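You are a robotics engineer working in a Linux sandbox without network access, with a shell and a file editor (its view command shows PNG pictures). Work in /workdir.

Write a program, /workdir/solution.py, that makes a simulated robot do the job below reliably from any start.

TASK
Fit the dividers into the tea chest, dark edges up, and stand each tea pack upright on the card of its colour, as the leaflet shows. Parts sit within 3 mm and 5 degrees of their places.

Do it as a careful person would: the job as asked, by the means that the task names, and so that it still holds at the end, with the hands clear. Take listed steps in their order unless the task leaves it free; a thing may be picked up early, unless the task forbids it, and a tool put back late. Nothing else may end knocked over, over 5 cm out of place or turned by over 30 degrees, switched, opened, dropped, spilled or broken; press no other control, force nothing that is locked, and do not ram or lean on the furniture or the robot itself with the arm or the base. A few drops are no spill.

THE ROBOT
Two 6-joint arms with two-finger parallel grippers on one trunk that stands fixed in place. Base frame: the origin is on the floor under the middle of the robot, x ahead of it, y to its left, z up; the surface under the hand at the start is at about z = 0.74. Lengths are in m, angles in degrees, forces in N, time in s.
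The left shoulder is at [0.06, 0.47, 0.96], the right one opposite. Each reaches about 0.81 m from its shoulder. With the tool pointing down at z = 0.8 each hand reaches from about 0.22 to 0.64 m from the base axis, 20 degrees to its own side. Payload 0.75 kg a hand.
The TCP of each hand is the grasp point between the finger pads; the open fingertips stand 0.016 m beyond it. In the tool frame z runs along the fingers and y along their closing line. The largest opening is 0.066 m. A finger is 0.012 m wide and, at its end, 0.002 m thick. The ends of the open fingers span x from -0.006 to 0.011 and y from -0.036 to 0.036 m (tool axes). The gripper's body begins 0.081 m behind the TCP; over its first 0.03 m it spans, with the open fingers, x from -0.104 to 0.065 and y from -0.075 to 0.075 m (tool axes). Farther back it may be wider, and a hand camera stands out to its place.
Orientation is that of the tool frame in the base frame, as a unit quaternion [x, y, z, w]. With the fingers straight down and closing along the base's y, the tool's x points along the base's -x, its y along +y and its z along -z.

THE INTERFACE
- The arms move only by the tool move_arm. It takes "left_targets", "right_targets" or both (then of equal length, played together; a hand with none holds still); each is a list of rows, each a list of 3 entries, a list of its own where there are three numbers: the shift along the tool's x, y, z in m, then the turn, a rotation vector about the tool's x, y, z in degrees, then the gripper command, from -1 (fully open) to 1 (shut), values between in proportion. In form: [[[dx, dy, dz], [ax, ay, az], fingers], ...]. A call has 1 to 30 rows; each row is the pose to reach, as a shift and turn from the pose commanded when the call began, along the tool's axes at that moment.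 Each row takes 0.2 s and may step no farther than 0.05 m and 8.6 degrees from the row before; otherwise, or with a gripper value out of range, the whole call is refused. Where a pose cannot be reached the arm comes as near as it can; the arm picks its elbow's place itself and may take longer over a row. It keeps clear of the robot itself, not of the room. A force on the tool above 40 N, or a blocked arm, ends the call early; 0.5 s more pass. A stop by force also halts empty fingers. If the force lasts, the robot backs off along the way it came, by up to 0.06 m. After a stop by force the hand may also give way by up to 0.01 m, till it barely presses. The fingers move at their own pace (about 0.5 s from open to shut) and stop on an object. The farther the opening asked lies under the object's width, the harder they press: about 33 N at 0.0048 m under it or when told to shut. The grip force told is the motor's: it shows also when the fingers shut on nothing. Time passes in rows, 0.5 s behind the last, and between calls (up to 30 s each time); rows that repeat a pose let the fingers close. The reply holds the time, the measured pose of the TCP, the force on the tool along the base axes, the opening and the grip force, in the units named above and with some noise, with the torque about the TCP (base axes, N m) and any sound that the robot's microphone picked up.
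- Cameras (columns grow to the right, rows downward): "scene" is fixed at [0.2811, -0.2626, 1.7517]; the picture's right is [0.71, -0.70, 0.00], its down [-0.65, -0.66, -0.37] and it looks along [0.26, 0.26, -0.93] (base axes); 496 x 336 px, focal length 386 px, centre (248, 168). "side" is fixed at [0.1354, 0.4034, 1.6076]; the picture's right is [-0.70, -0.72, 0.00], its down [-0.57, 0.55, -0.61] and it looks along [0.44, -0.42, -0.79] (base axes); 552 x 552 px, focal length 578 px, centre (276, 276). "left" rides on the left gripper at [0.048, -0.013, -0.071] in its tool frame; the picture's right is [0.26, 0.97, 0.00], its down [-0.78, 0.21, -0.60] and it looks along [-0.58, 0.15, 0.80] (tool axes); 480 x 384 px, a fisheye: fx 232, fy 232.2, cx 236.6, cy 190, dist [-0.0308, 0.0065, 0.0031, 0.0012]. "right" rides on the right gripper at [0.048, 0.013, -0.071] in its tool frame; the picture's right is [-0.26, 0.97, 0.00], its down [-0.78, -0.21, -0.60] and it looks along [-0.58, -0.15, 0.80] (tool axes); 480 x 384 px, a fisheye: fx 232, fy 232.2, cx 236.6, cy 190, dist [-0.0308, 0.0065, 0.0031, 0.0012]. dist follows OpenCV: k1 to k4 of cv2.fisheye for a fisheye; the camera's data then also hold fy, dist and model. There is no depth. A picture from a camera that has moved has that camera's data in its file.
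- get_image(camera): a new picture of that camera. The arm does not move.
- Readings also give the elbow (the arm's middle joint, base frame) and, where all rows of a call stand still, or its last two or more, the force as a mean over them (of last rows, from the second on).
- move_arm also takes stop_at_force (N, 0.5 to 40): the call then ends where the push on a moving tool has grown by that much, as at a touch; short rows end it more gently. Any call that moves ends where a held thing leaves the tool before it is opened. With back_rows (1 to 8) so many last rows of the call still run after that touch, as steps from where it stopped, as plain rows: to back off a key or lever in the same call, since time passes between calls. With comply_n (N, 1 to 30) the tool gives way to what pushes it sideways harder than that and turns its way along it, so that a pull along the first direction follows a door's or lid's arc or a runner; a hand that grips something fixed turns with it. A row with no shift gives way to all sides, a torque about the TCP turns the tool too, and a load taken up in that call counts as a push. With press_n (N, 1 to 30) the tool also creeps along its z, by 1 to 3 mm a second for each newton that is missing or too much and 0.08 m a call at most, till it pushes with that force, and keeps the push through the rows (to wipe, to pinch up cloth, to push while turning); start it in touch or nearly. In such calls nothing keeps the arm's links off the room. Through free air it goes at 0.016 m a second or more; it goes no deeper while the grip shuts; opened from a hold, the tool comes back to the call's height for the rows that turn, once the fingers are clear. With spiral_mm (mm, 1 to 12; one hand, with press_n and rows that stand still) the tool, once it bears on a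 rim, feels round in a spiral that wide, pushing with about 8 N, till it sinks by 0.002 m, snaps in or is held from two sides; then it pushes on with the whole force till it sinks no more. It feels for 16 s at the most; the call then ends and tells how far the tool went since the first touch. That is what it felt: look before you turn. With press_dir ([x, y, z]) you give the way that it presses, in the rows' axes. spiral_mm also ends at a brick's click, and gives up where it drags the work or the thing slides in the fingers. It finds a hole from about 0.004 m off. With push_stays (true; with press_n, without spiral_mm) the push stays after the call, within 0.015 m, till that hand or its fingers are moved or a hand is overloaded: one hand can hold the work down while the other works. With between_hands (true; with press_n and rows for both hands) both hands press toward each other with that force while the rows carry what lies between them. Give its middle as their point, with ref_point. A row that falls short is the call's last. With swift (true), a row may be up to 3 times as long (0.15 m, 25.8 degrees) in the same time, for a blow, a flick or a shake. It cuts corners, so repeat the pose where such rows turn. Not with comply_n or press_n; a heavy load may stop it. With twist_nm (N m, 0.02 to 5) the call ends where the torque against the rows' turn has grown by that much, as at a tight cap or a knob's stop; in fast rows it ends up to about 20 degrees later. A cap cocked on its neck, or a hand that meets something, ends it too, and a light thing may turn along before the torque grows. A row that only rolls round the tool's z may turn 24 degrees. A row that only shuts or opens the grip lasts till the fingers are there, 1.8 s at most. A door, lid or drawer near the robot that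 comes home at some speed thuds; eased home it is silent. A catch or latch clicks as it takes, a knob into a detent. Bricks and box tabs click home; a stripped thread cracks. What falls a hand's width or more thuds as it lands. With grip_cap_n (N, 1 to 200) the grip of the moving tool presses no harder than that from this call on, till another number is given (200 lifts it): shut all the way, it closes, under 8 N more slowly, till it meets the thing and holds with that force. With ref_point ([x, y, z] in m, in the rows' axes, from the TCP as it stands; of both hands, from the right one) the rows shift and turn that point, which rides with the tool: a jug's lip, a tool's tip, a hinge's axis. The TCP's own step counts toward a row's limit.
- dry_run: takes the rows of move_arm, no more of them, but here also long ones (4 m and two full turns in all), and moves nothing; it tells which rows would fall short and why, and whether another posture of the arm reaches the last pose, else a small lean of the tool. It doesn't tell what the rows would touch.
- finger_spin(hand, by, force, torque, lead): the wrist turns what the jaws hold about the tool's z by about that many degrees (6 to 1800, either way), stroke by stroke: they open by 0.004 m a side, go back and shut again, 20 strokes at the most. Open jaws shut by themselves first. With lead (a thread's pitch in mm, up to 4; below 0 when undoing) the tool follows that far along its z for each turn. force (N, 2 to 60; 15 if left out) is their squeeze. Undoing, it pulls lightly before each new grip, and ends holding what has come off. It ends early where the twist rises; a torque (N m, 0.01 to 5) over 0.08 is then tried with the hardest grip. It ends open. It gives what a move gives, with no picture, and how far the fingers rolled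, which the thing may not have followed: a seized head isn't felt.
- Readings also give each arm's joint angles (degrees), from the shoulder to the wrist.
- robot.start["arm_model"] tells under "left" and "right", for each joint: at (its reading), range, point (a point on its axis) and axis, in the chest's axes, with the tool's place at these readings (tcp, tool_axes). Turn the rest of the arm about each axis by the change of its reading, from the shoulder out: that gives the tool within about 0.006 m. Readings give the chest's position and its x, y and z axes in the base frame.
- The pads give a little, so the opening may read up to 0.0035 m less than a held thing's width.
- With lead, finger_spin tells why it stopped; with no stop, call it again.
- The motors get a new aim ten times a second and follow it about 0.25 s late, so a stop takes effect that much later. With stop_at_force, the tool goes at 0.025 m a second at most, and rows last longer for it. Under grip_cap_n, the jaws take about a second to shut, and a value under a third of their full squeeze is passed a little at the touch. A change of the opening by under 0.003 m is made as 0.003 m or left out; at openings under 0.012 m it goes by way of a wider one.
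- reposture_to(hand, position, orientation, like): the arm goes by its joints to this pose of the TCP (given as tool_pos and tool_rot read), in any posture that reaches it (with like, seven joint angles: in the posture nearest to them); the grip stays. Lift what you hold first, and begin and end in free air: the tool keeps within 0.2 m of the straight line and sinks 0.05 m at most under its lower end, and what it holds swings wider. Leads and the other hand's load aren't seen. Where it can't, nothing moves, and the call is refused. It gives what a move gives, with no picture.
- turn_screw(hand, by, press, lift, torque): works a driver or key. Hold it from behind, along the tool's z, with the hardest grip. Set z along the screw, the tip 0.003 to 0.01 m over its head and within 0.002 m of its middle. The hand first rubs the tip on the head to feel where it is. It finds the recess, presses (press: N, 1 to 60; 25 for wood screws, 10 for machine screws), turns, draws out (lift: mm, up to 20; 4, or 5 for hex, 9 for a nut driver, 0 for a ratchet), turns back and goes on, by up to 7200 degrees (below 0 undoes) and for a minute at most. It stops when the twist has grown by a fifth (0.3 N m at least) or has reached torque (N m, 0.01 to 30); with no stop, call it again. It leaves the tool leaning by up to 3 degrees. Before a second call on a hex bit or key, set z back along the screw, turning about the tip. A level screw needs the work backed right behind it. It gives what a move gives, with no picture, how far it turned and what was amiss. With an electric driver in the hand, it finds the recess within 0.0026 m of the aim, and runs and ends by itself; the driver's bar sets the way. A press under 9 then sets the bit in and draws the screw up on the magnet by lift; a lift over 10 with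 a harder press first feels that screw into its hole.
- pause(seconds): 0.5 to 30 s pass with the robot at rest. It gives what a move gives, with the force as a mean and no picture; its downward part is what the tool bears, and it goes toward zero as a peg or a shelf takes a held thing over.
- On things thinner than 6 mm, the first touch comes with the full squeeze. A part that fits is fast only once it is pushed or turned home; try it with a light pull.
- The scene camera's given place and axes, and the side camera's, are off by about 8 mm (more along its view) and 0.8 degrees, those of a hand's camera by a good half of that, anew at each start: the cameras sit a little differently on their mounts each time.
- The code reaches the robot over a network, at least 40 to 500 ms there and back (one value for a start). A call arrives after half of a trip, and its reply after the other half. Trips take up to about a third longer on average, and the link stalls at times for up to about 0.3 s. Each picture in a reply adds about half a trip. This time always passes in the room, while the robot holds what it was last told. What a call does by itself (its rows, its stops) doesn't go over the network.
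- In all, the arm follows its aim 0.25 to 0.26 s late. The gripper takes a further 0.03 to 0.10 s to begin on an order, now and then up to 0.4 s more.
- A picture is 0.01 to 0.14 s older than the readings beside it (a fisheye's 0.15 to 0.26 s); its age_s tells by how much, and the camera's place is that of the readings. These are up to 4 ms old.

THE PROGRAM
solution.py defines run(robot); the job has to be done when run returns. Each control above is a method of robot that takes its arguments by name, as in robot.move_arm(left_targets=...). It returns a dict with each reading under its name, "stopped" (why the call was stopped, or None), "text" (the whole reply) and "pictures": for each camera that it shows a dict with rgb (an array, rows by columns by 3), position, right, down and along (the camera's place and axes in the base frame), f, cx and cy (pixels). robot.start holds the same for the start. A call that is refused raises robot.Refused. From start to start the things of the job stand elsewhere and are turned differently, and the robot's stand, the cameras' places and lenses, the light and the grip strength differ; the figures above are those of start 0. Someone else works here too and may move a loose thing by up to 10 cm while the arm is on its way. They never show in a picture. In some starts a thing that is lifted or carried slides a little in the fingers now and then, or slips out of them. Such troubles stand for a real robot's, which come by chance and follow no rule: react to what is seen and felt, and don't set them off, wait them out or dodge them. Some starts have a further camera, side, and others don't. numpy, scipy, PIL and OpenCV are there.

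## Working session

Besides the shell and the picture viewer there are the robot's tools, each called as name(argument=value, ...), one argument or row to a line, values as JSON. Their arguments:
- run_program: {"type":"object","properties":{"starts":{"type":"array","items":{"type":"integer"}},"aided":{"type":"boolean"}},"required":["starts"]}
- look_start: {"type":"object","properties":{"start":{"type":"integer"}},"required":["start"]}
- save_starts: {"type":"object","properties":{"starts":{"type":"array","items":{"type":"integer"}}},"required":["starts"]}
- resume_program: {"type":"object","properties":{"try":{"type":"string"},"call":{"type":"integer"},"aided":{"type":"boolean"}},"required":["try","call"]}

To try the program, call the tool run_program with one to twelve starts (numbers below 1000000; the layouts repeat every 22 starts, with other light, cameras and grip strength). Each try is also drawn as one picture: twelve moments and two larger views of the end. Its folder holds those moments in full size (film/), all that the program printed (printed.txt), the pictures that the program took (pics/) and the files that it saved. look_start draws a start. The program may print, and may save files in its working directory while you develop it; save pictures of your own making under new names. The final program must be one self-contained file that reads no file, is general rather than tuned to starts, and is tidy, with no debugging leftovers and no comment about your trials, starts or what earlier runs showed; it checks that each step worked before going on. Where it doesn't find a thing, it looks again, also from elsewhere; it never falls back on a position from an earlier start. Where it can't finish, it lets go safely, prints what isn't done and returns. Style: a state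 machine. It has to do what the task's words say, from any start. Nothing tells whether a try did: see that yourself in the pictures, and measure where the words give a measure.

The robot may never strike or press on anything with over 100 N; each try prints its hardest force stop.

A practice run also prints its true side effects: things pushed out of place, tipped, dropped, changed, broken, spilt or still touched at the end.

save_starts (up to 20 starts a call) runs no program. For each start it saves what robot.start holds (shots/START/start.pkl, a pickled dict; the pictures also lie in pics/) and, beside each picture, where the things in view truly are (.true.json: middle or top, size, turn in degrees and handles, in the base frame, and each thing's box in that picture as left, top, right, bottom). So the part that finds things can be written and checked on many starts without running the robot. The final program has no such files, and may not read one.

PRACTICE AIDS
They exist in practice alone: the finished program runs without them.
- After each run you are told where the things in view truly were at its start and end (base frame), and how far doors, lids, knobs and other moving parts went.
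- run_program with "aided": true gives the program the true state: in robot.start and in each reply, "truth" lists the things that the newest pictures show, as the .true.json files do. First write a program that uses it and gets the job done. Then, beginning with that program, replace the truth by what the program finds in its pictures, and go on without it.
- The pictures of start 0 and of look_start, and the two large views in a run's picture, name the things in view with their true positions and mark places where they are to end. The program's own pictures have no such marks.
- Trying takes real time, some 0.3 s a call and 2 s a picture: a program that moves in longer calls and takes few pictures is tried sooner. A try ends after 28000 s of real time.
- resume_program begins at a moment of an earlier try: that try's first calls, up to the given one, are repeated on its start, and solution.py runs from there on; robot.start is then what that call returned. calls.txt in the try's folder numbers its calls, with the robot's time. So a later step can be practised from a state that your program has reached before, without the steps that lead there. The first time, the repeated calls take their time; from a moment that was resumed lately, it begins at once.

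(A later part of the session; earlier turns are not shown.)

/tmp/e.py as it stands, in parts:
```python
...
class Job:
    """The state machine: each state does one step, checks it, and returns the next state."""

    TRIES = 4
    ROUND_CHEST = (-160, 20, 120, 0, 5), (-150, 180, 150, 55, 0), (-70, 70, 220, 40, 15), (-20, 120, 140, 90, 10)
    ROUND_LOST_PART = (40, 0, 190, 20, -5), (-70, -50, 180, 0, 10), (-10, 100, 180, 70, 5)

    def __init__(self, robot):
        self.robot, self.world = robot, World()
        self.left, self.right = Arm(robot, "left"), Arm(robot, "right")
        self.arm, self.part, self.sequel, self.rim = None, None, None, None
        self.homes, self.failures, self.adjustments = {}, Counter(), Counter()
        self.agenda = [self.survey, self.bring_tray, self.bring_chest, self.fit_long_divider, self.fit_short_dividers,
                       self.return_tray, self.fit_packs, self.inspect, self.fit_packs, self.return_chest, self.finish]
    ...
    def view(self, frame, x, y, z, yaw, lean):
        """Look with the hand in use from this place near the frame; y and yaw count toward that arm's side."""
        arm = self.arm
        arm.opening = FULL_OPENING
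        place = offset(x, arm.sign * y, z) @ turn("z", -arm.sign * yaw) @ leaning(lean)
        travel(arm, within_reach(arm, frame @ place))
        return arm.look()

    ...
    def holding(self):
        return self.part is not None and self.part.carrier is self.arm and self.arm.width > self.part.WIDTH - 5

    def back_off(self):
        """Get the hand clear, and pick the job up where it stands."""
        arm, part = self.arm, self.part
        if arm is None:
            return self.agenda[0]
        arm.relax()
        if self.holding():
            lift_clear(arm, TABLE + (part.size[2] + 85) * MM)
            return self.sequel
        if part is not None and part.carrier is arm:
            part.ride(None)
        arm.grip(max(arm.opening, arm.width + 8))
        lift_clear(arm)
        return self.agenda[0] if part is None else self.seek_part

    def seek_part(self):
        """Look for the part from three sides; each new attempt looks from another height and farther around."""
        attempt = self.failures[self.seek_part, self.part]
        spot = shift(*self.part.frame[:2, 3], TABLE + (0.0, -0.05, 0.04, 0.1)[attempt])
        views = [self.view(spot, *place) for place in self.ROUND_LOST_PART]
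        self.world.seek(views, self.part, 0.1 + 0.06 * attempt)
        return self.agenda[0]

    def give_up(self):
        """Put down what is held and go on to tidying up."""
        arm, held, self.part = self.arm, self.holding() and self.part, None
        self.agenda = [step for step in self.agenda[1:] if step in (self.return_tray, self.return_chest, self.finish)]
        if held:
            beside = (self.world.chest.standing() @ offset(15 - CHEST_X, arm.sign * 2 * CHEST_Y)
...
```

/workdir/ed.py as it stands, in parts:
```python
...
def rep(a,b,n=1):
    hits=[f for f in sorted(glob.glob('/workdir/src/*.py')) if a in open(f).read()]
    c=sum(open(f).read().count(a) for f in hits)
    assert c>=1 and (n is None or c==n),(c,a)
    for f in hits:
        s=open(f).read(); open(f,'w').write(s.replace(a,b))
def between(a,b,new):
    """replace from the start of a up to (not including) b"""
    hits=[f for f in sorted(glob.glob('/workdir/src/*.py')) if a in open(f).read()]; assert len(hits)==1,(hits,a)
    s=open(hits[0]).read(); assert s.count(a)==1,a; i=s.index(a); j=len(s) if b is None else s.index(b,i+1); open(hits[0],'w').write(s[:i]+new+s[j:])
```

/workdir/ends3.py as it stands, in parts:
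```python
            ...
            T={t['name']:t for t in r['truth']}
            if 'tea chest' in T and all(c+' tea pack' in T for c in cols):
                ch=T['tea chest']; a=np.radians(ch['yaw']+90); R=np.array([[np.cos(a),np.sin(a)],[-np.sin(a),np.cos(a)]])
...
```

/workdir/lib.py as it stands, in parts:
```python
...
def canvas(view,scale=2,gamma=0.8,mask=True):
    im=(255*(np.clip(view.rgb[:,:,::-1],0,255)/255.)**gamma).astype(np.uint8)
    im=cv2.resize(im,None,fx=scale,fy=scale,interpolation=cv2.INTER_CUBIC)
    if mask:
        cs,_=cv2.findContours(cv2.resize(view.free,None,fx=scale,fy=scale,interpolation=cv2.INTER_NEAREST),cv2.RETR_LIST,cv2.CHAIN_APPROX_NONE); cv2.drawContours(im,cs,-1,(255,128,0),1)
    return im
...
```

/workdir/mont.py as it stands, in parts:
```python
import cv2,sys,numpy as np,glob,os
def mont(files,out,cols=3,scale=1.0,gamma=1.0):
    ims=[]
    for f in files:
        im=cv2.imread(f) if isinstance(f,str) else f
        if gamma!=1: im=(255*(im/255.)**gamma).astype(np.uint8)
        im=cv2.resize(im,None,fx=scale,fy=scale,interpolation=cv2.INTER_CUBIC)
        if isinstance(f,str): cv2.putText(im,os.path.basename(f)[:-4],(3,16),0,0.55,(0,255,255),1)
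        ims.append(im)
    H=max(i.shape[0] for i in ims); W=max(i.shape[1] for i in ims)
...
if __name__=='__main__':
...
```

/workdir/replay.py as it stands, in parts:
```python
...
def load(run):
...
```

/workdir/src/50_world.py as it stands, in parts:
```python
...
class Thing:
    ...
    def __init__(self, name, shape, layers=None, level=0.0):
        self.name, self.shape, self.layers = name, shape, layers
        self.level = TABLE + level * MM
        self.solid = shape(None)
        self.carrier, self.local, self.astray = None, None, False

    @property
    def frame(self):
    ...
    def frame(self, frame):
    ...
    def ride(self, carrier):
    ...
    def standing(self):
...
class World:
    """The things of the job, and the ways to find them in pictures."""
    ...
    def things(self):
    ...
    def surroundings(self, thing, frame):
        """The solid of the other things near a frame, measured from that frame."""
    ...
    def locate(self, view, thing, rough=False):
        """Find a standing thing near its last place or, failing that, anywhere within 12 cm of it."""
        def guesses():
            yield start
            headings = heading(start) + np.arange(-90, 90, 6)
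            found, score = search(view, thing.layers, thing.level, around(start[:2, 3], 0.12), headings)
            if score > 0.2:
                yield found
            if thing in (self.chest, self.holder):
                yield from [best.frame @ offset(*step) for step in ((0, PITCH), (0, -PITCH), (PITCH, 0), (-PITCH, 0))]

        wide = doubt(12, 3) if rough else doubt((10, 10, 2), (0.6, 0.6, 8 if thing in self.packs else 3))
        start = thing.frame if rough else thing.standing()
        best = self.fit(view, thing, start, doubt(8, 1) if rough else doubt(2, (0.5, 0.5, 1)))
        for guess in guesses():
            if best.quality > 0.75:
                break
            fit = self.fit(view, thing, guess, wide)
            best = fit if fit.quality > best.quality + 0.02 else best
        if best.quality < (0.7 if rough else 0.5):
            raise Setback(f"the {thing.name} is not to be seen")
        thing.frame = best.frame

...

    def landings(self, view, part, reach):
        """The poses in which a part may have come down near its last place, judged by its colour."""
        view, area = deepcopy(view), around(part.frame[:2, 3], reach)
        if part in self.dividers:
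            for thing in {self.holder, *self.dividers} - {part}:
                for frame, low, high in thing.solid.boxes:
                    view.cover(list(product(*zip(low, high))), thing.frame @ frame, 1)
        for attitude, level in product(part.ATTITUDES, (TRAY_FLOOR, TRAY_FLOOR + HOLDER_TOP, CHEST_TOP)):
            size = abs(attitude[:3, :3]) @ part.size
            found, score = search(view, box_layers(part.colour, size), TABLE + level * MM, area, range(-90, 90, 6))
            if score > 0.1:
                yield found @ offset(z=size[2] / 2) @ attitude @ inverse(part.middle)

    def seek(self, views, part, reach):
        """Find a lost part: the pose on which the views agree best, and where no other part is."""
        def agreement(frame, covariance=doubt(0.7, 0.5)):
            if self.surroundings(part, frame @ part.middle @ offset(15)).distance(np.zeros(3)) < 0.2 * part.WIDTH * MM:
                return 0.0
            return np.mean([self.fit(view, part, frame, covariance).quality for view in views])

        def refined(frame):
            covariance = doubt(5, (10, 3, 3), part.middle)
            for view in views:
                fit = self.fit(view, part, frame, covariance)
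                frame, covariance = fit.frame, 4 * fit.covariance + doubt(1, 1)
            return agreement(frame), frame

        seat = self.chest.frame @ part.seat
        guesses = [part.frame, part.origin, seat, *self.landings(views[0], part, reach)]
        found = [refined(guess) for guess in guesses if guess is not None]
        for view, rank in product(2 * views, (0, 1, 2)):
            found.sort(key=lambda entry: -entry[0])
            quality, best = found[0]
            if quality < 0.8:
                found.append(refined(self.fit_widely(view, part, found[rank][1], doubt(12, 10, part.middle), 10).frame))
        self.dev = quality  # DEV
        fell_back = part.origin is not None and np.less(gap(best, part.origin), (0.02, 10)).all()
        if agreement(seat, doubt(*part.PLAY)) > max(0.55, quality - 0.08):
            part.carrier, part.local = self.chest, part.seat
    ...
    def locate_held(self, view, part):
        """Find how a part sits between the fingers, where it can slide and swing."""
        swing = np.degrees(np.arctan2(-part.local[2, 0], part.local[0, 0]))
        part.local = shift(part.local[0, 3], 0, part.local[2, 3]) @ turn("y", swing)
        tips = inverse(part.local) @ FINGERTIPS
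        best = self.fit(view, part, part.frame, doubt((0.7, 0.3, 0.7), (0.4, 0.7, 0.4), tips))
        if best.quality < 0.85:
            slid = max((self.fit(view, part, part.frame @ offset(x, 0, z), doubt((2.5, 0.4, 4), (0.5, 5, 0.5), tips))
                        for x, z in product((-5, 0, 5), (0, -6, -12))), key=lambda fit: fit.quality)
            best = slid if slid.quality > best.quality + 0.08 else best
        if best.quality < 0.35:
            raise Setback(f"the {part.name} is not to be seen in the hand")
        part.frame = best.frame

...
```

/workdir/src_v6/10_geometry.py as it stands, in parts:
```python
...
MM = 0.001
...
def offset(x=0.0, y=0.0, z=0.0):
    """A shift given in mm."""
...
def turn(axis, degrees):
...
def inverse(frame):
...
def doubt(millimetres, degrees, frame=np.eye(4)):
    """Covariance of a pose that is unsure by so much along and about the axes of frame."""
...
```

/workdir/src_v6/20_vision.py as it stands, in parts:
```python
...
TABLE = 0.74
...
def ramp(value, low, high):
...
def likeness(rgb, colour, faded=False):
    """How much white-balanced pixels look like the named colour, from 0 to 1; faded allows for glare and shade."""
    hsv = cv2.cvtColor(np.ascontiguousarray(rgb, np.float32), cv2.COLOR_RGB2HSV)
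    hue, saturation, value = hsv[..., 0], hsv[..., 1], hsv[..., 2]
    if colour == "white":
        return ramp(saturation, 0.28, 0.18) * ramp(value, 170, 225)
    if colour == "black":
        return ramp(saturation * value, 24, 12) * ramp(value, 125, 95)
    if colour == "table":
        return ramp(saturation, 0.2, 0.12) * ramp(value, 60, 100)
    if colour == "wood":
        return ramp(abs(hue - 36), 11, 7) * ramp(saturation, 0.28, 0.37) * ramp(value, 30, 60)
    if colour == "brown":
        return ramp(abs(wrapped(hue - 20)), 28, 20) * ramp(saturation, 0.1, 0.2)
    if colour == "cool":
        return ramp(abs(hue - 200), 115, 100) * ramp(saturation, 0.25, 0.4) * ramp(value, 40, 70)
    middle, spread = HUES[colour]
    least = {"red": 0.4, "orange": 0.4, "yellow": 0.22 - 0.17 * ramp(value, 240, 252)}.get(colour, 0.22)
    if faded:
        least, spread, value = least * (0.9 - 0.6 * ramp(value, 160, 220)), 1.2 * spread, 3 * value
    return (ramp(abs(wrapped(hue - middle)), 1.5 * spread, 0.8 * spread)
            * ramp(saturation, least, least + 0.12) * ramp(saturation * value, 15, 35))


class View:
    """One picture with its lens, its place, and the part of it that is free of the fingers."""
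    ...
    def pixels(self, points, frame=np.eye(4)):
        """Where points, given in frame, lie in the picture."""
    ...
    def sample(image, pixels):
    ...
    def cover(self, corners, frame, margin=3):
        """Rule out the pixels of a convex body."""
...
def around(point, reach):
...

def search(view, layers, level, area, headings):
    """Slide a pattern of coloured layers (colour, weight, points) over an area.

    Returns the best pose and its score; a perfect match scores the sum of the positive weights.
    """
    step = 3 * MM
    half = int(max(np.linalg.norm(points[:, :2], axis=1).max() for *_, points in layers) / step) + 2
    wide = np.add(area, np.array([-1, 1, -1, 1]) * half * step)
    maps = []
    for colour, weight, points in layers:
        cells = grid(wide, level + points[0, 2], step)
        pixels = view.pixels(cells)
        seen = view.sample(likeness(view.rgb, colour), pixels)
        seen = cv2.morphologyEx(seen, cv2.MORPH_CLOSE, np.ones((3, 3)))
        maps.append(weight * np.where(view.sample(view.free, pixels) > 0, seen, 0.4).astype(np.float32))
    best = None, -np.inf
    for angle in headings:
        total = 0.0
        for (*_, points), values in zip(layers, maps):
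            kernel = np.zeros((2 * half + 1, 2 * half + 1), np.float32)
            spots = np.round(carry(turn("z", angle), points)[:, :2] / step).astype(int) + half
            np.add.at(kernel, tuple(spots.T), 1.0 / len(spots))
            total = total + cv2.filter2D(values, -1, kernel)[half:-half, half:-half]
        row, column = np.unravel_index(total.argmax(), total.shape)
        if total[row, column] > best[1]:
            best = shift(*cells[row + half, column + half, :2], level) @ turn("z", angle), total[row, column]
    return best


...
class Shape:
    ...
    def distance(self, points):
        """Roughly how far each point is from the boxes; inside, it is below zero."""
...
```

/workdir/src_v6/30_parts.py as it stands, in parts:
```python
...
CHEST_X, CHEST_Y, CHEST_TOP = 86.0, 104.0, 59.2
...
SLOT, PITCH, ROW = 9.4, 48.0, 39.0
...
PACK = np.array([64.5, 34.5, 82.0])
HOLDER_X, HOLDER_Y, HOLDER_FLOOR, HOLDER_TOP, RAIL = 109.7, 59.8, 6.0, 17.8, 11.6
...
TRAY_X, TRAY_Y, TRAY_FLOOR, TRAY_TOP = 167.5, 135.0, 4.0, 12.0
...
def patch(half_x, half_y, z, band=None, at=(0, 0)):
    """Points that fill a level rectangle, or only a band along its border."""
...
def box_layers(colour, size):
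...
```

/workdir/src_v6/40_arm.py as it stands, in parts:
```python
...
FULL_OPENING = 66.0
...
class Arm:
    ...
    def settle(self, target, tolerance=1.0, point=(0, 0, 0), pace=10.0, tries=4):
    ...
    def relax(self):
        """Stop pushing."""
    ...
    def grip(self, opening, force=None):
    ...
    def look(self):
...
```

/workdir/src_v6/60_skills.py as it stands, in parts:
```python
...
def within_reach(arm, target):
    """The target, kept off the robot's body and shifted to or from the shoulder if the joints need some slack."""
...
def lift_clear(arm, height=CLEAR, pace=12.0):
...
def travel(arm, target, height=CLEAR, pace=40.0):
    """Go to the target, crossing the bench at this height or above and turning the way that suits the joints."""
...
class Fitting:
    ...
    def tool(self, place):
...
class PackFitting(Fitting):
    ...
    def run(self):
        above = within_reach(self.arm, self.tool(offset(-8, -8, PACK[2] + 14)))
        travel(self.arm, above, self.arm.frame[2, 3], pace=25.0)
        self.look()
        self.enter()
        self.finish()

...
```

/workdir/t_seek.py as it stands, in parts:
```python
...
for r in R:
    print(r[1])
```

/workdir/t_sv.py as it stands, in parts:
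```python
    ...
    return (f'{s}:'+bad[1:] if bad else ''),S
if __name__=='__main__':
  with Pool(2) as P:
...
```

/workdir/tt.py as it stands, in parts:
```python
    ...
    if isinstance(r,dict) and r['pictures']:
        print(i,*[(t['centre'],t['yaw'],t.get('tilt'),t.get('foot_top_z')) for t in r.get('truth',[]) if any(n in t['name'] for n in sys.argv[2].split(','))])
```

```bash
cd /workdir && cp -r src src_v7; ls /tmp/seek | tr '\n' ' '; echo; grep -l "seek_part\|held thing left\|slipped" runs/04[2356]*/printed.txt; cat tail_drop.py; echo -----; cat tail_topple.py; echo ----; cat tail_faces.py
```

```text
023_start1.pkl 023_start13.pkl 023_start3.pkl 023_start8.pkl 024_start15.pkl 024_start20.pkl 024_start30.pkl 024_start5.pkl 024_start7.pkl 024_start8.pkl 035_start70.pkl 035_start73.pkl 036_start80.pkl 
runs/045_start123/printed.txt
runs/045_start124/printed.txt
runs/045_start133/printed.txt
runs/045_start70/printed.txt
runs/045_start73/printed.txt
runs/046_start0/printed.txt
runs/046_start1/printed.txt
runs/046_start2/printed.txt

def run(robot):
    job=Job(robot); w=job.world
    rng=np.random.default_rng(int(abs(robot.start['left_tool_pos'][0])*1e6))
    P=list(rng.permutation(w.packs))
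    todo={w.dividers[0]:0,w.dividers[rng.integers(1,4)]:rng.integers(3),P[0]:0,P[1]:1,P[2]:2}; fp,pp=job.fit_part,job.pick_part
    shove={P[3],P[4],w.dividers[rng.integers(4)]}; far={P[5]}
    def pick_part():
        part=job.part
        if part in shove:
            shove.remove(part); t=part.carrier or part; t.frame=shift(*unit(rng.normal(size=2))*rng.uniform(.04,.1))@t.frame@turn('z',rng.normal()*12)
        if part in far:
            far.remove(part); arm=job.use(job.right); lift_clear(arm,1.0); arm.send([offset(20*k,-5*k)@arm.command for k in range(1,26)])
        return pp()
    def fit_part():
        part,arm=job.part,job.arm
        if part in todo:
            kind=todo.pop(part); s=rng.choice([-1,1]); seat=w.chest.frame@part.seat; D=part in w.dividers
            if kind==0 and D: T=part.origin@offset(rng.normal()*6,-s*rng.uniform(8,14),rng.uniform(22,40))@turn('z',rng.normal()*3)@turn('x',s*rng.uniform(10,18))
            elif kind==0: T=part.origin@offset(*rng.normal(size=2)*6,80)@turn('z',rng.normal()*8)@turn('x',s*8)
            elif kind==1: T=blend(part.frame,seat@offset(z=100),.55)
            else: T=seat@offset(*rng.normal(size=2)*4,75)
            travel(arm,within_reach(arm,T@inverse(part.local)),arm.frame[2,3],pace=20.); arm.grip(arm.width+14); part.ride(None); lift_clear(arm,.92); arm.grip(0.)
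            raise Setback(f'drop{kind} '+part.name)
        return fp()
    job.fit_part,job.pick_part=fit_part,pick_part; job.run()
-----


def run(robot):
    job = Job(robot); w = job.world
    rng = np.random.default_rng(int(abs(robot.start["right_tool_pos"][0]) * 1e4))
    job.agenda = [job.survey, job.bring_chest, job.fit_packs, job.finish]
    real = PackFitting.run; done = set()

    def fake(F):
        pack, arm = F.part, F.arm
        if len(done) >= 2 and all(p.checked for p in done):
            raise KeyboardInterrupt
        if pack in done or len(done) >= 2:
            return real(F)
        done.add(pack)
        axis, angle = ("y", 55) if len(done) == 1 else ("x", 35)
        for _ in range(20000):
            spot = shift(rng.uniform(0.3, 0.6), rng.uniform(-0.4, -0.05), TABLE + 0.062) @ turn("z", rng.uniform(-180, 180))
            put = spot @ turn(axis, angle * rng.choice([-1, 1])) @ inverse(pack.middle) @ inverse(pack.local)
            if ease(arm, put, offset(z=120) @ put, put @ offset(z=-50)) > 4 and w.room(pack, put, 66) > 8 and np.min(w.surroundings(pack, spot).distance(patch(48, 48, -35))) > 0:
                break
        travel(arm, put, 0.93)
        pack.ride(None)
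        arm.grip(FULL_OPENING); arm.move(arm.frame @ offset(z=-50), pace=10.0)
        raise Setback("toppled " + axis)
    PackFitting.run = fake
    job.next_of = lambda parts, f=job.next_of: f([p for p in parts if not p.checked][:1])
    Pack.TOLERANCE = 9; job.report = lambda: print('GAVE UP')
    try:
        job.run()
    except KeyboardInterrupt:
        print("both recovered", [(t["name"], t["tilt"]) for t in robot.get_image(camera="scene")["truth"] if t["name"].split()[0] in [p.colour for p in done]])
----


def topple(job, pack, x, y, yaw, axis, angle):
    arm = job.use(job.right); job.part = pack
    pick(job.world, arm, pack)
    put = shift(x, y, TABLE + 0.058) @ turn("z", yaw) @ turn(axis, angle) @ inverse(pack.middle) @ inverse(pack.local)
    travel(arm, put, 0.93)
    pack.ride(None)
    arm.grip(FULL_OPENING); arm.move(arm.frame @ offset(z=-50), pace=10.0); lift_clear(arm)


def run(robot):
    job = Job(robot)
    job.survey(); job.calibrate(); job.bring_chest()
    w = job.world
    for k, args in (1, (0.27, -0.32, 0, "y", -50)), (2, (0.5, -0.06, 20, "x", 35)):
        p = w.packs[k]
        try:
            topple(job, p, *args)
            job.seek_part()
            print(p.frame.round(3))
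            spot = shift(*(p.frame @ p.middle)[:2, 3], TABLE)
            for place in ((110, 0, 90, 0, -30), (-70, 0, 90, 0, 25), (0, 70, 90, 90, 25), (0, -70, 90, -70, 15)):
                with suppress(Setback):
                    job.view(spot, *place); print(len(REC.log) - 1)
        except Setback as e:
            print(e)
```

```bash
cd /workdir && L=$(for d in runs/03[89]_* runs/04[0-356]_*; do if [ -f $d/log.pkl ] && grep -q "seek_part\|held thing left\|slipped\|toppled\|drop\|not to be seen\|not where" $d/printed.txt; then basename $d; fi; done); echo $L; time (echo $L | tr ' ' '\n' | OMP_NUM_THREADS=1 OPENBLAS_NUM_THREADS=1 timeout 2400 xargs -P2 -n1 python3 seeks.py)
```

```text
040_start70 040_start82 040_start89 040_start90 040_start91 040_start95 041_start70 041_start82 041_start89 041_start90 041_start91 041_start95 045_start123 045_start124 045_start133 045_start70 045_start73 046_start0 046_start1 046_start2 046_start3 046_start4 046_start5
Still running in the background as job /tmp/bash_jobs.1000/f601b05d317e (pid 16087).
```

```bash
cd /workdir && python3 - <<'E'
import pickle,glob
n=0
for f in sorted(glob.glob('/tmp/seek/*.pkl')):
    D=pickle.load(open(f,'rb')); n+=len(D)
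print(n)
E
sed -i 's/^    print(r\[1\])/    print("  " if r[0] else "X ",r[1])/' t_seek.py; time python3 t_seek.py > /tmp/seek_a.txt; head -1 /tmp/seek_a.txt; grep "^X" /tmp/seek_a.txt
```

```text
150
Still running in the background as job /tmp/bash_jobs.1000/ef7bcd9405cd (pid 16263).
```

```bash
cat /tmp/bash_jobs.1000/ef7bcd9405cd/stdout /tmp/bash_jobs.1000/ef7bcd9405cd/stderr
```

```text
150
108 good of 150
X  023-8 213 left divider 0.84 err 5 tilt 102/90 short  4s
X  024-20 322 black pack 0.85 err 3 tilt 122/58 black  5s
X  024-20 331 black pack 0.86 err 3 tilt 121/58 black  4s
X  024-20 340 black pack 0.73 err 6 tilt 48/58 black  14s
X  024-20 349 black pack 0.87 err 7 tilt 120/58 black  6s
X  024-30 82 long divider 0.75 err 6 tilt 1/0 long d 25s
X  024-30 91 long divider 0.69 err 9 tilt 1/0 long d 23s
X  024-30 100 long divider 0.74 err 9 tilt 1/0 long d 24s
X  024-7 376 yellow pack LOST 0.53 16s
X  024-7 385 yellow pack LOST 0.58 15s
X  024-7 394 yellow pack LOST 0.52 14s
X  024-7 463 orange pack LOST 0.47 12s
X  024-7 472 orange pack LOST 0.40 16s
X  024-7 481 orange pack LOST 0.45 16s
X  024-7 490 orange pack LOST 0.45 13s
X  024-8 325 blue pack 0.67 err 15 tilt 41/45 blue t 18s
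X  024-8 334 blue pack 0.70 err 7 tilt 41/45 blue t 19s
X  035-70 90 long divider 0.73 err 6 tilt 1/0 long d 24s
X  035-70 99 long divider LOST 0.56 24s
X  036-80 129 long divider 0.74 err 5 tilt 0/0 long d 23s
X  040-89 166 blue pack 0.92 err 3 tilt 99/81 blue t 5s
X  041-82 167 blue pack 0.90 err 2 tilt 84/96 blue t 5s
X  041-82 200 blue pack 0.90 err 2 tilt 84/96 blue t 5s
X  041-89 169 blue pack 0.92 err 3 tilt 99/81 blue t 5s
X  046-0 362 orange pack LOST 0.59 18s
X  046-0 404 orange pack 0.63 err 45 tilt 8/0 long d 15s
X  046-0 413 orange pack LOST 0.51 16s
X  046-0 422 orange pack 0.65 err 43 tilt 14/0 long d 17s
X  046-0 443 orange pack LOST 0.59 16s
X  046-0 452 orange pack 0.64 err 45 tilt 6/0 short  18s
X  046-0 473 orange pack LOST 0.57 17s
X  046-0 490 orange pack LOST 0.58 19s
X  046-1 253 green pack LOST 0.56 15s
X  046-1 262 green pack LOST 0.50 15s
X  046-1 271 green pack LOST 0.54 16s
X  046-1 431 orange pack LOST 0.59 17s
X  046-1 440 orange pack LOST 0.41 17s
X  046-1 449 orange pack 0.77 err 3 tilt 79/101 orange 17s
X  046-1 458 orange pack 0.88 err 3 tilt 79/101 orange 7s
X  046-2 281 yellow pack LOST 0.39 16s
X  046-2 290 yellow pack LOST 0.59 15s
X  046-2 299 yellow pack LOST 0.38 17s

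real	10m55.830s
user	20m42.325s
sys	0m3.570s
```

```bash
cd /workdir && cat > sk.py <<'E'
from lib import *
import glob
def case(run,i):
    a,b=run.split('-'); d=next(d for d in pickle.load(open(f'/tmp/seek/{a}_start{b}.pkl','rb')) if d['i']==i)
    w=World(); w.packs=[next(p for p in w.packs if p.colour==c) for c in d['order']]
    for t,F in zip(w.things(),d['frames']): t.frame=F
    part=w.things()[d['k']]; part.origin=d['origin']; part.seat=d['seat']; V=[]
    for x in d['views']:
        v=View.__new__(View); v.__dict__=x; v.rgb=v.rgb.astype(np.float32); V.append(v)
    T=[t for t in d['truth'] if t['name'].split()[0]==part.name.split()[0] and t['name'].endswith(('divider','tea pack'))]
    return w,part,V,(T[-1] if T else None),d
if __name__=='__main__':
    ims=[]
    for a in sys.argv[1:]:
        run,i=a.split(':'); w,part,V,t,d=case(run,int(i)); print(a,part.name,part.frame[:3,3],t and (t['centre'],t['tilt']))
        for v in V:
            im=canvas(v,2,1.0)
            if t:
                p=v.pixels(np.array(t['centre'])); cv2.circle(im,tuple((p*2).astype(int)),6,(255,0,255),2)
            cv2.putText(im,a,(5,25),0,0.8,(0,255,255),2); ims.append(im)
    mont(ims,'v/m.png',3,0.5)
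E
python3 sk.py 024-7:376 024-7:463 046-1:253 046-1:431 046-2:281
```

```text
024-7:376 yellow pack [ 0.39 -0.19  0.85] ([0.299, -0.183, 0.772], 90)
024-7:463 orange pack [ 0.65 -0.21  0.74] ([0.369, -0.068, 0.792], 0)
046-1:253 green pack [ 0.68 -0.38  0.74] ([0.64, -0.294, 0.785], 0)
046-1:431 orange pack [0.3  0.   0.75] ([0.299, -0.004, 0.826], 101)
046-2:281 yellow pack [ 0.46 -0.41  0.74] ([0.377, -0.44, 0.785], 0)
```

View /workdir/v/m.png

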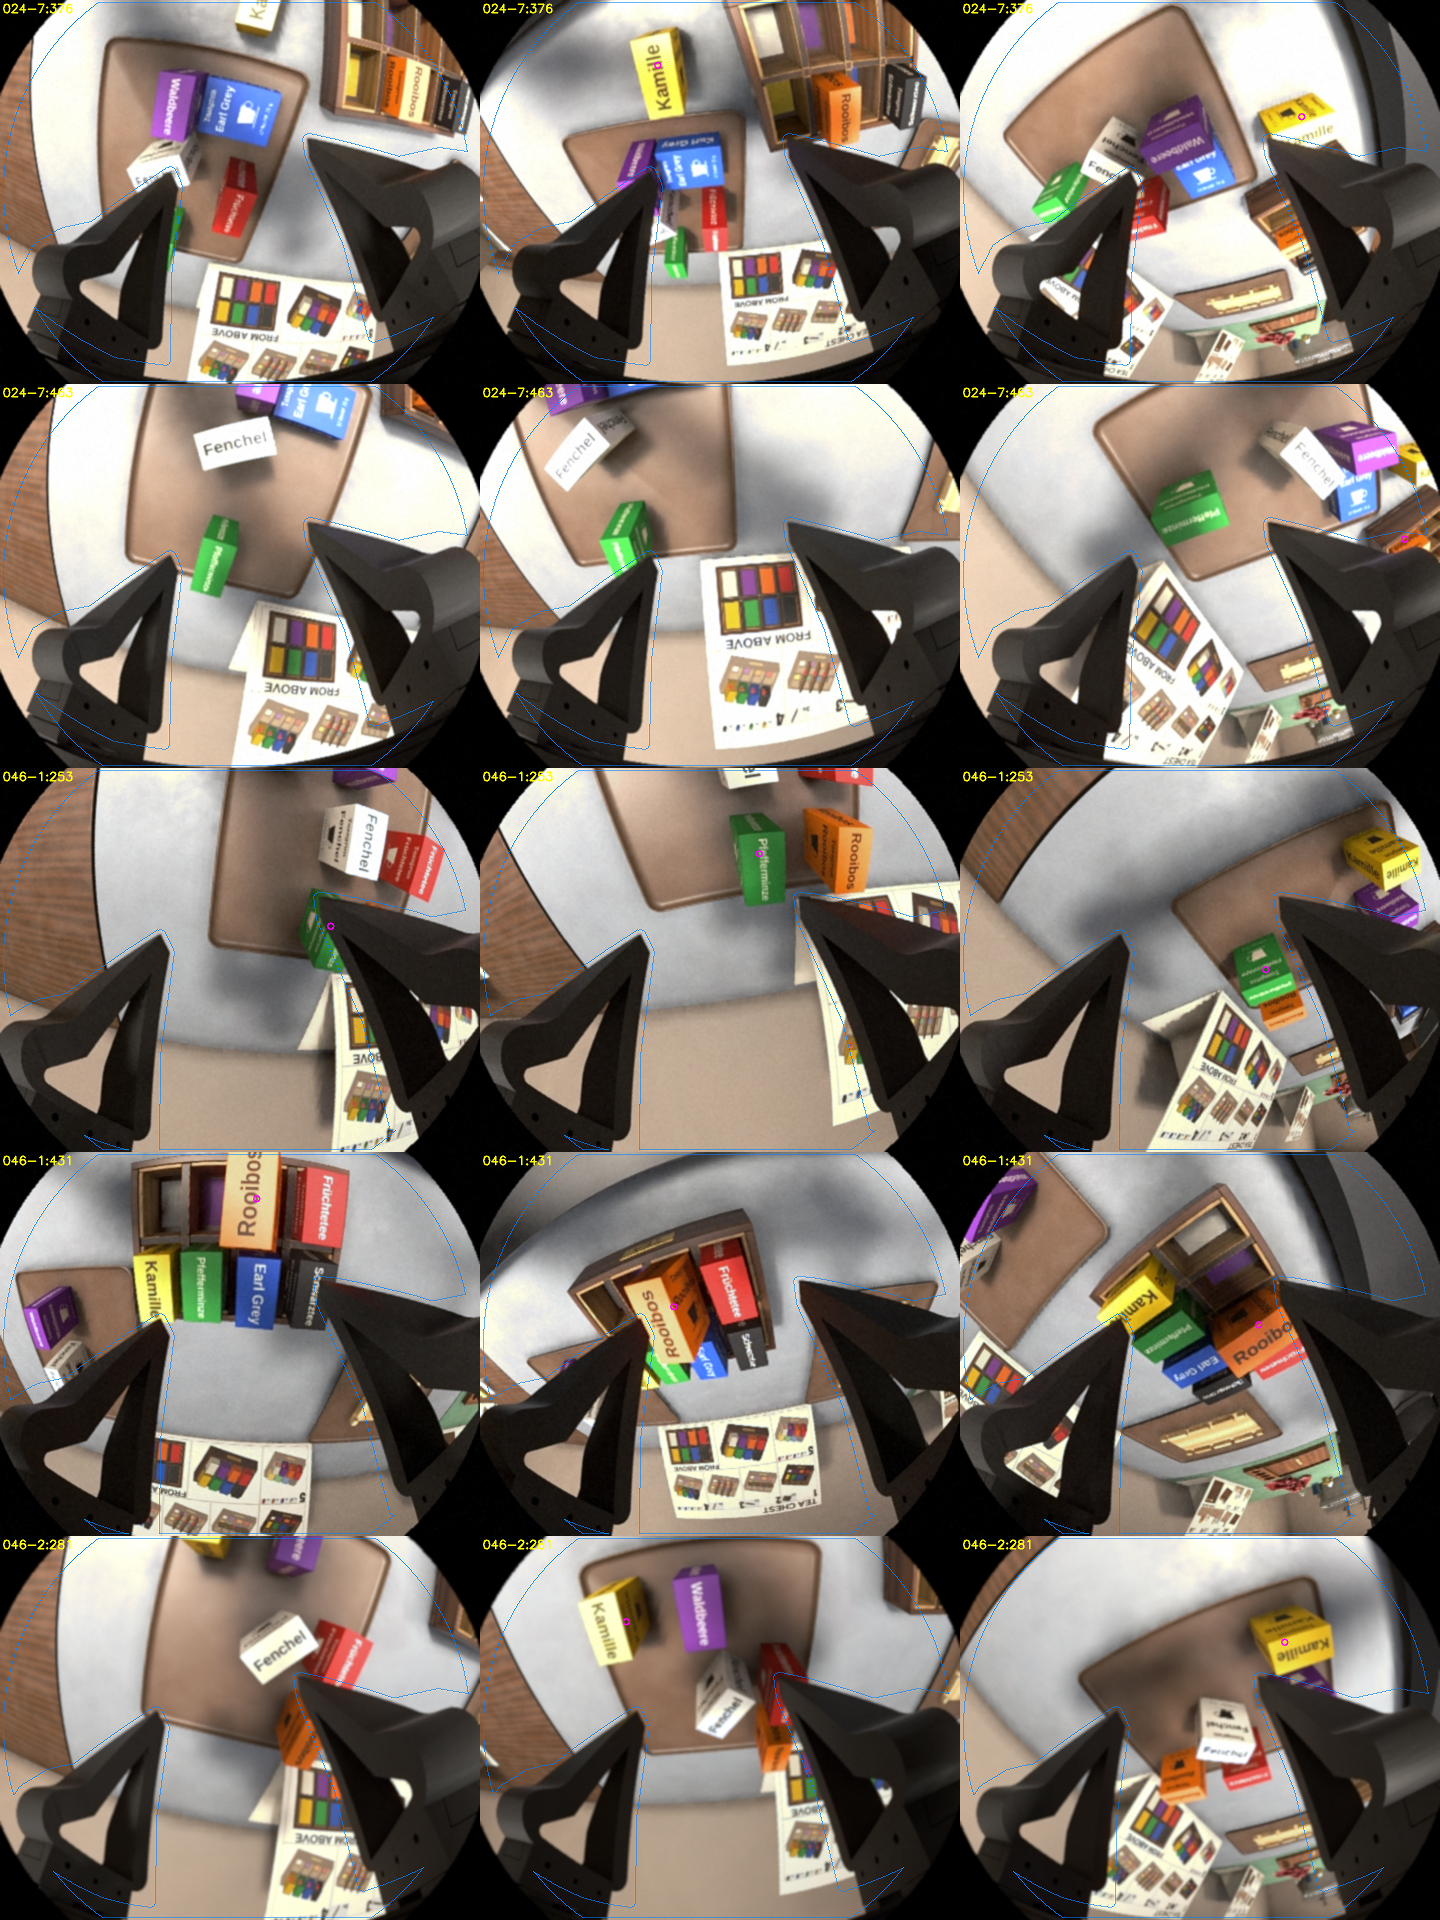

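```bash
cd /workdir && cat > /tmp/p.py <<'E'
from sk import *
for a in ('046-0:404','046-0:413','046-0:422','024-7:376','046-1:431'):
    run,i=a.split(':'); w,part,V,t,d=case(run,int(i))
    for v in V:
        P=patch(12,12,0)+(*t['centre'][:2],t['foot_top_z'][1]); c=v.sample(v.rgb,v.pixels(P)[None])[0]; c=np.percentile(c,80,axis=0)
        print(a,c.round(),cv2.cvtColor(np.float32([[c]]),cv2.COLOR_RGB2HSV)[0,0],likeness([[c]],part.colour),likeness([[c]],part.colour,True))
E
PYTHONPATH=. python3 /tmp/p.py
```

```text
Traceback (most recent call last):
  File "/tmp/p.py", line 1, in <module>
    from sk import *
  File "/workdir/sk.py", line 1, in <module>
    from lib import *
  File "/workdir/lib.py", line 3, in <module>
    for _f in sorted(_g.glob('/workdir/src/[1-8]*.py')): exec(compile(open(_f).read(),_f,'exec'))
                                                         ~~~~^^^^^^^^^^^^^^^^^^^^^^^^^^^^^^^^^^^^
  File "/workdir/src/10_geometry.py", line 15, in <module>
    import cv2
ModuleNotFoundError: No module named 'cv2'
```

```bash
cd /workdir && echo $PYTHONPATH; python3 - < /tmp/p.py
```

```text
046-0:404 [249. 247. 192.] [ 58.32   0.23 248.5 ] [[0.]] [[0.]]
046-0:404 [254. 253. 193.] [ 59.2    0.24 253.92] [[0.]] [[0.]]
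046-0:404 [254. 254. 204.] [ 59.77   0.2  254.2 ] [[0.]] [[0.]]
046-0:413 [254. 254. 207.] [ 60.02   0.19 254.42] [[0.]] [[0.]]
046-0:413 [229. 229. 175.] [ 59.91   0.23 228.83] [[0.]] [[0.]]
046-0:413 [248. 246. 190.] [ 58.62   0.23 247.51] [[0.]] [[0.]]
046-0:422 [251. 250. 193.] [ 58.93   0.23 250.58] [[0.]] [[0.]]
046-0:422 [253. 252. 190.] [ 59.04   0.25 253.24] [[0.]] [[0.]]
046-0:422 [254. 253. 191.] [ 59.44   0.25 253.64] [[0.]] [[0.]]
024-7:376 [0. 0. 0.] [0. 0. 0.] [[0.]] [[0.]]
024-7:376 [254. 254. 107.] [ 59.89   0.58 254.26] [[0.86]] [[1.]]
024-7:376 [255. 255. 254.] [ 54.67   0.01 254.89] [[0.]] [[0.]]
046-1:431 [235. 217. 165.] [ 45.12   0.3  234.56] [[0.]] [[0.]]
046-1:431 [235. 224. 161.] [ 50.81   0.31 234.76] [[0.]] [[0.]]
046-1:431 [235. 143.  87.] [ 22.61   0.63 234.58] [[1.]] [[1.]]
```

```bash
cd /workdir && cat ed.py && cat > /tmp/p.py <<'E'
from ed import *
rep('''    if faded:
        least, spread, value''','''    if faded and colour == "orange":  # glare turns it to a pale yellow
        middle = np.clip(hue, middle, middle + 30 * ramp(value, 190, 220) * ramp(saturation, 0.5, 0.35))
    if faded:
        least, spread, value''')
rep('def search(view, layers, level, area, headings):','def search(view, layers, level, area, headings, faded=False):')
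rep('view.sample(likeness(view.rgb, colour), pixels)','view.sample(likeness(view.rgb, colour, faded), pixels)')
between('    def landings(self, view, part, reach):','        for view, rank in product(2 * views','''    def landings(self, view, part, reach):
        """The likeliest poses in which a part may have come down near its last place, judged by its colour."""
        view, area, finds = deepcopy(view), around(part.frame[:2, 3], reach), []
        if part in self.dividers:
            for thing in {self.holder, *self.dividers} - {part}:
                for frame, low, high in thing.solid.boxes:
                    view.cover(list(product(*zip(low, high))), thing.frame @ frame, 1)
        for attitude, level in product(part.ATTITUDES, (TRAY_FLOOR, TRAY_FLOOR + HOLDER_TOP, CHEST_TOP)):
            size = abs(attitude[:3, :3]) @ part.size
            layers = box_layers(part.colour, size)
            found, score = search(view, layers, TABLE + level * MM, area, range(-90, 90, 6), faded=True)
            finds.append((score, found @ offset(z=size[2] / 2) @ attitude @ inverse(part.middle)))
        return [frame for score, frame in sorted(finds, key=lambda entry: -entry[0])[:5] if score > 0.1]

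    def seek(self, views, part, reach):
        """Find a lost part: the pose on which the views agree best, above the bench and where no other part is."""
        def agreement(frame, covariance=doubt(0.7, 0.5)):
            middle = frame @ part.middle
            sunk = (TABLE - middle[2, 3]) / MM + abs(frame[2, :3]) @ part.size / 2
            if sunk > 8 or self.surroundings(part, middle @ offset(15)).distance(np.zeros(3)) < 0.2 * part.WIDTH * MM:
                return 0.0
            fits = [self.fit(view, part, frame, covariance) for view in views]
            return sum(fit.found for fit in fits) / np.hypot(sum(fit.count for fit in fits), 150)

        def refined(frame):
            covariance = doubt(5, (10, 3, 3), part.middle)
            for view in views:
                fit = self.fit(view, part, frame, covariance)
                frame, covariance = fit.frame, 4 * fit.covariance + doubt(1, 1) if fit.count else covariance
            return agreement(frame), frame

        seat = self.chest.frame @ part.seat
        guesses = sum((self.landings(view, part, reach) for view in views), [part.frame, part.origin, seat])
        found = [refined(guess) for guess in guesses if guess is not None]
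''')
E
python3 - < /tmp/p.py; sed -n '/def landings/,/def locate_held/p' src/50_world.py | tail -22
cat > t_seek.py <<'E'
import os; os.environ['OMP_NUM_THREADS']=os.environ['OPENBLAS_NUM_THREADS']='1'
from sk import *
from multiprocessing import Pool
def one(a):
    run,i=a.split(':'); w,part,V,t,d=case(run,int(i)); t0=time.time(); tag=f"{a} {d['name']}"
    try: w.seek(V,part,max(.16,d['reach']))
    except Setback: return 0,f'{tag} LOST {w.dev:.2f} {time.time()-t0:.0f}s'
    c=(part.frame@part.middle)[:3,3]; T=[t for t in d['truth'] if t['name'].endswith(('divider','tea pack'))]
    t=min(T,key=lambda t:np.linalg.norm(c-t['centre'])); e=np.linalg.norm(c-t['centre'])*1e3; tilt=np.degrees(np.arccos(min(1,part.frame[2,2])))
    return e<12 and min(abs(tilt-t['tilt']),abs(180-tilt-t['tilt']))<6 and w.dev>.7,f"{tag} {w.dev:.2f} err {e:.0f} tilt {tilt:.0f}/{t['tilt']} {t['name'][:6]} {time.time()-t0:.0f}s"
A=sys.argv[1:] or [f"{d['run'][:3]}-{d['run'][9:]}:{d['i']}" for f in sorted(glob.glob('/tmp/seek/*.pkl')) for d in pickle.load(open(f,'rb'))]
R=Pool(2).map(one,A,1); print(sum(r[0] for r in R),'good of',len(R))
for r in R: print("  " if r[0] else "X ",r[1])
E
python3 t_seek.py 024-7:{376,385,394} 046-0:{362,404,413,422,443,452} 046-1:{253,262,271,431,440} 046-2:{281,290,299} 035-70:99
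```

```text
import glob
def rep(a,b,n=1):
    hits=[f for f in sorted(glob.glob('/workdir/src/*.py')) if a in open(f).read()]
    c=sum(open(f).read().count(a) for f in hits)
    assert c>=1 and (n is None or c==n),(c,a)
    for f in hits:
        s=open(f).read(); open(f,'w').write(s.replace(a,b))
def between(a,b,new):
    """replace from the start of a up to (not including) b"""
    hits=[f for f in sorted(glob.glob('/workdir/src/*.py')) if a in open(f).read()]; assert len(hits)==1,(hits,a)
    s=open(hits[0]).read(); assert s.count(a)==1,a; i=s.index(a); j=len(s) if b is None else s.index(b,i+1); open(hits[0],'w').write(s[:i]+new+s[j:])
                fit = self.fit(view, part, frame, covariance)
                frame, covariance = fit.frame, 4 * fit.covariance + doubt(1, 1) if fit.count else covariance
            return agreement(frame), frame

        seat = self.chest.frame @ part.seat
        guesses = sum((self.landings(view, part, reach) for view in views), [part.frame, part.origin, seat])
        found = [refined(guess) for guess in guesses if guess is not None]
        for view, rank in product(2 * views, (0, 1, 2)):
            found.sort(key=lambda entry: -entry[0])
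            quality, best = found[0]
            if quality < 0.8:
                found.append(refined(self.fit_widely(view, part, found[rank][1], doubt(12, 10, part.middle), 10).frame))
        self.dev = quality  # DEV
        fell_back = part.origin is not None and np.less(gap(best, part.origin), (0.02, 10)).all()
        if agreement(seat, doubt(*part.PLAY)) > max(0.55, quality - 0.08):
            part.carrier, part.local = self.chest, part.seat
        elif quality > (0.45 if fell_back else 0.62):
            part.carrier, part.local, part.astray = None, best, True
        else:
            raise Setback(f"the {part.name} was not found")

    def locate_held(self, view, part):
15 good of 18
   024-7:376 yellow pack 0.83 err 10 tilt 90/90 yellow 8s
   024-7:385 yellow pack 0.82 err 10 tilt 90/90 yellow 9s
   024-7:394 yellow pack 0.76 err 11 tilt 90/90 yellow 24s
X  046-0:362 orange pack 0.68 err 10 tilt 43/46 orange 22s
   046-0:404 orange pack 0.89 err 5 tilt 90/90 orange 9s
   046-0:413 orange pack 0.85 err 5 tilt 91/90 orange 7s
   046-0:422 orange pack 0.93 err 6 tilt 90/90 orange 9s
X  046-0:443 orange pack LOST 0.54 21s
   046-0:452 orange pack 0.84 err 7 tilt 90/90 orange 15s
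   046-1:253 green pack 0.87 err 5 tilt 1/0 green  7s
   046-1:262 green pack 0.79 err 5 tilt 1/0 green  19s
   046-1:271 green pack 0.86 err 5 tilt 1/0 green  8s
   046-1:431 orange pack 0.88 err 2 tilt 79/101 orange 8s
   046-1:440 orange pack 0.87 err 2 tilt 79/101 orange 7s
   046-2:281 yellow pack 0.88 err 9 tilt 1/0 yellow 7s
   046-2:290 yellow pack 0.86 err 10 tilt 1/0 yellow 7s
   046-2:299 yellow pack 0.89 err 9 tilt 1/0 yellow 9s
X  035-70:99 long divider LOST 0.56 34s
```

```bash
cd /workdir && (nohup python3 t_seek.py > /tmp/seek_b.txt 2>&1 &) ; sleep 8; cat > /tmp/p.py <<'E'
from ed import *
rep('''        self.carrier, self.local, self.astray = None, None, False
''','''        self.carrier, self.local, self.astray, self.lost = None, None, False, False
''')
between('''            if thing in (self.chest, self.holder):
                yield from [best''','''        wide = doubt(12, 3)''','''            if thing in (self.chest, self.holder):  # their patterns repeat, so a fit may be some steps off
                steps = sorted(product(PITCH * np.arange(-2, 3), repeat=2), key=np.linalg.norm)
                yield from [best.frame @ offset(*step) for step in steps[:5]]
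                if best.quality < 0.6:
                    yield from (start @ offset(*step) for step in steps[1:21])
                    yield from [best.frame @ offset(*step) for step in steps[:9]]

''')
rep('''        if best.quality < (0.7 if rough else 0.5):
''','''        thing.lost = best.quality < 0.5 and not rough
        if best.quality < (0.7 if rough else 0.5):
''')
between('''        if best.quality < 0.85:
            slid =''','''        if best.quality < 0.35:''','''        slides = [offset(x, 0, z) for x, z in product((-5, 0, 5), (0, -6, -12))]
        swings = [tips @ turn("y", angle) @ inverse(tips) for angle in range(-72, 73, 12)]
        for guesses, enough, gain in (slides, 0.85, 0.08), (swings, 0.5, 0.2):
            if best.quality < enough:
                fit = max((self.fit(view, part, part.frame @ guess, doubt((2.5, 0.4, 4), (0.5, 5, 0.5), tips))
                           for guess in guesses), key=lambda fit: fit.quality)
                best = fit if fit.quality > best.quality + gain else best
''')
rep('''        above = within_reach(self.arm, self.tool(offset(-8, -8, PACK[2] + 14)))
        travel(self.arm, above, self.arm.frame[2, 3], pace=25.0)
        self.look()
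''','''        above = offset(-8, -8, PACK[2] + 14)
        travel(self.arm, within_reach(self.arm, self.tool(above)), self.arm.frame[2, 3], pace=25.0)
        self.look()
        self.arm.settle(within_reach(self.arm, self.tool(above)), 12.0)
''')
rep('''        arm = self.arm
        arm.opening = FULL_OPENING
        place''','''        arm = self.arm
        if not self.holding():
            arm.opening = FULL_OPENING
        place''')
rep('ROUND_LOST_PART','ROUND_LOST_THING',2)
between('''    def back_off(self):''','''    def seek_part(self):''','''    def back_off(self):
        """Get the hand clear."""
        arm, part = self.arm, self.part
        if arm is None:
            return self.agenda[0]
        arm.relax()
        if self.holding():
            lift_clear(arm, TABLE + (part.size[2] + 85) * MM)
        else:
            if part is not None and part.carrier is arm:
                part.ride(None)
            arm.grip(max(arm.opening, arm.width + 8))
            lift_clear(arm)
        return self.get_bearings

    def get_bearings(self):
        """Look for the chest or the holder if it was missed, each time from another side; then pick the job up."""
        for thing in self.world.chest, self.world.holder:
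            if thing.lost:
                place = self.ROUND_LOST_THING[1 - self.failures[self.get_bearings, self.part]]
                self.world.locate(self.view(offset(z=40) @ thing.standing(), *place), thing)
        if not self.holding():
            return self.agenda[0] if self.part is None else self.seek_part
        if self.part in self.world.packs and self.failures[self.fit_part, self.part] == 2:
            return self.stand_pack_up  # to take a new hold
        return self.sequel

''')
rep('0.1 + 0.06 * attempt','0.16 + 0.05 * attempt')
E
python3 - < /tmp/p.py; cat src/90_job.py tail_jolt.py > /tmp/e.py; ./build.sh dev /tmp/e.py; awk 'length>120' src/*.py
```

```text
1923 solution.py
```

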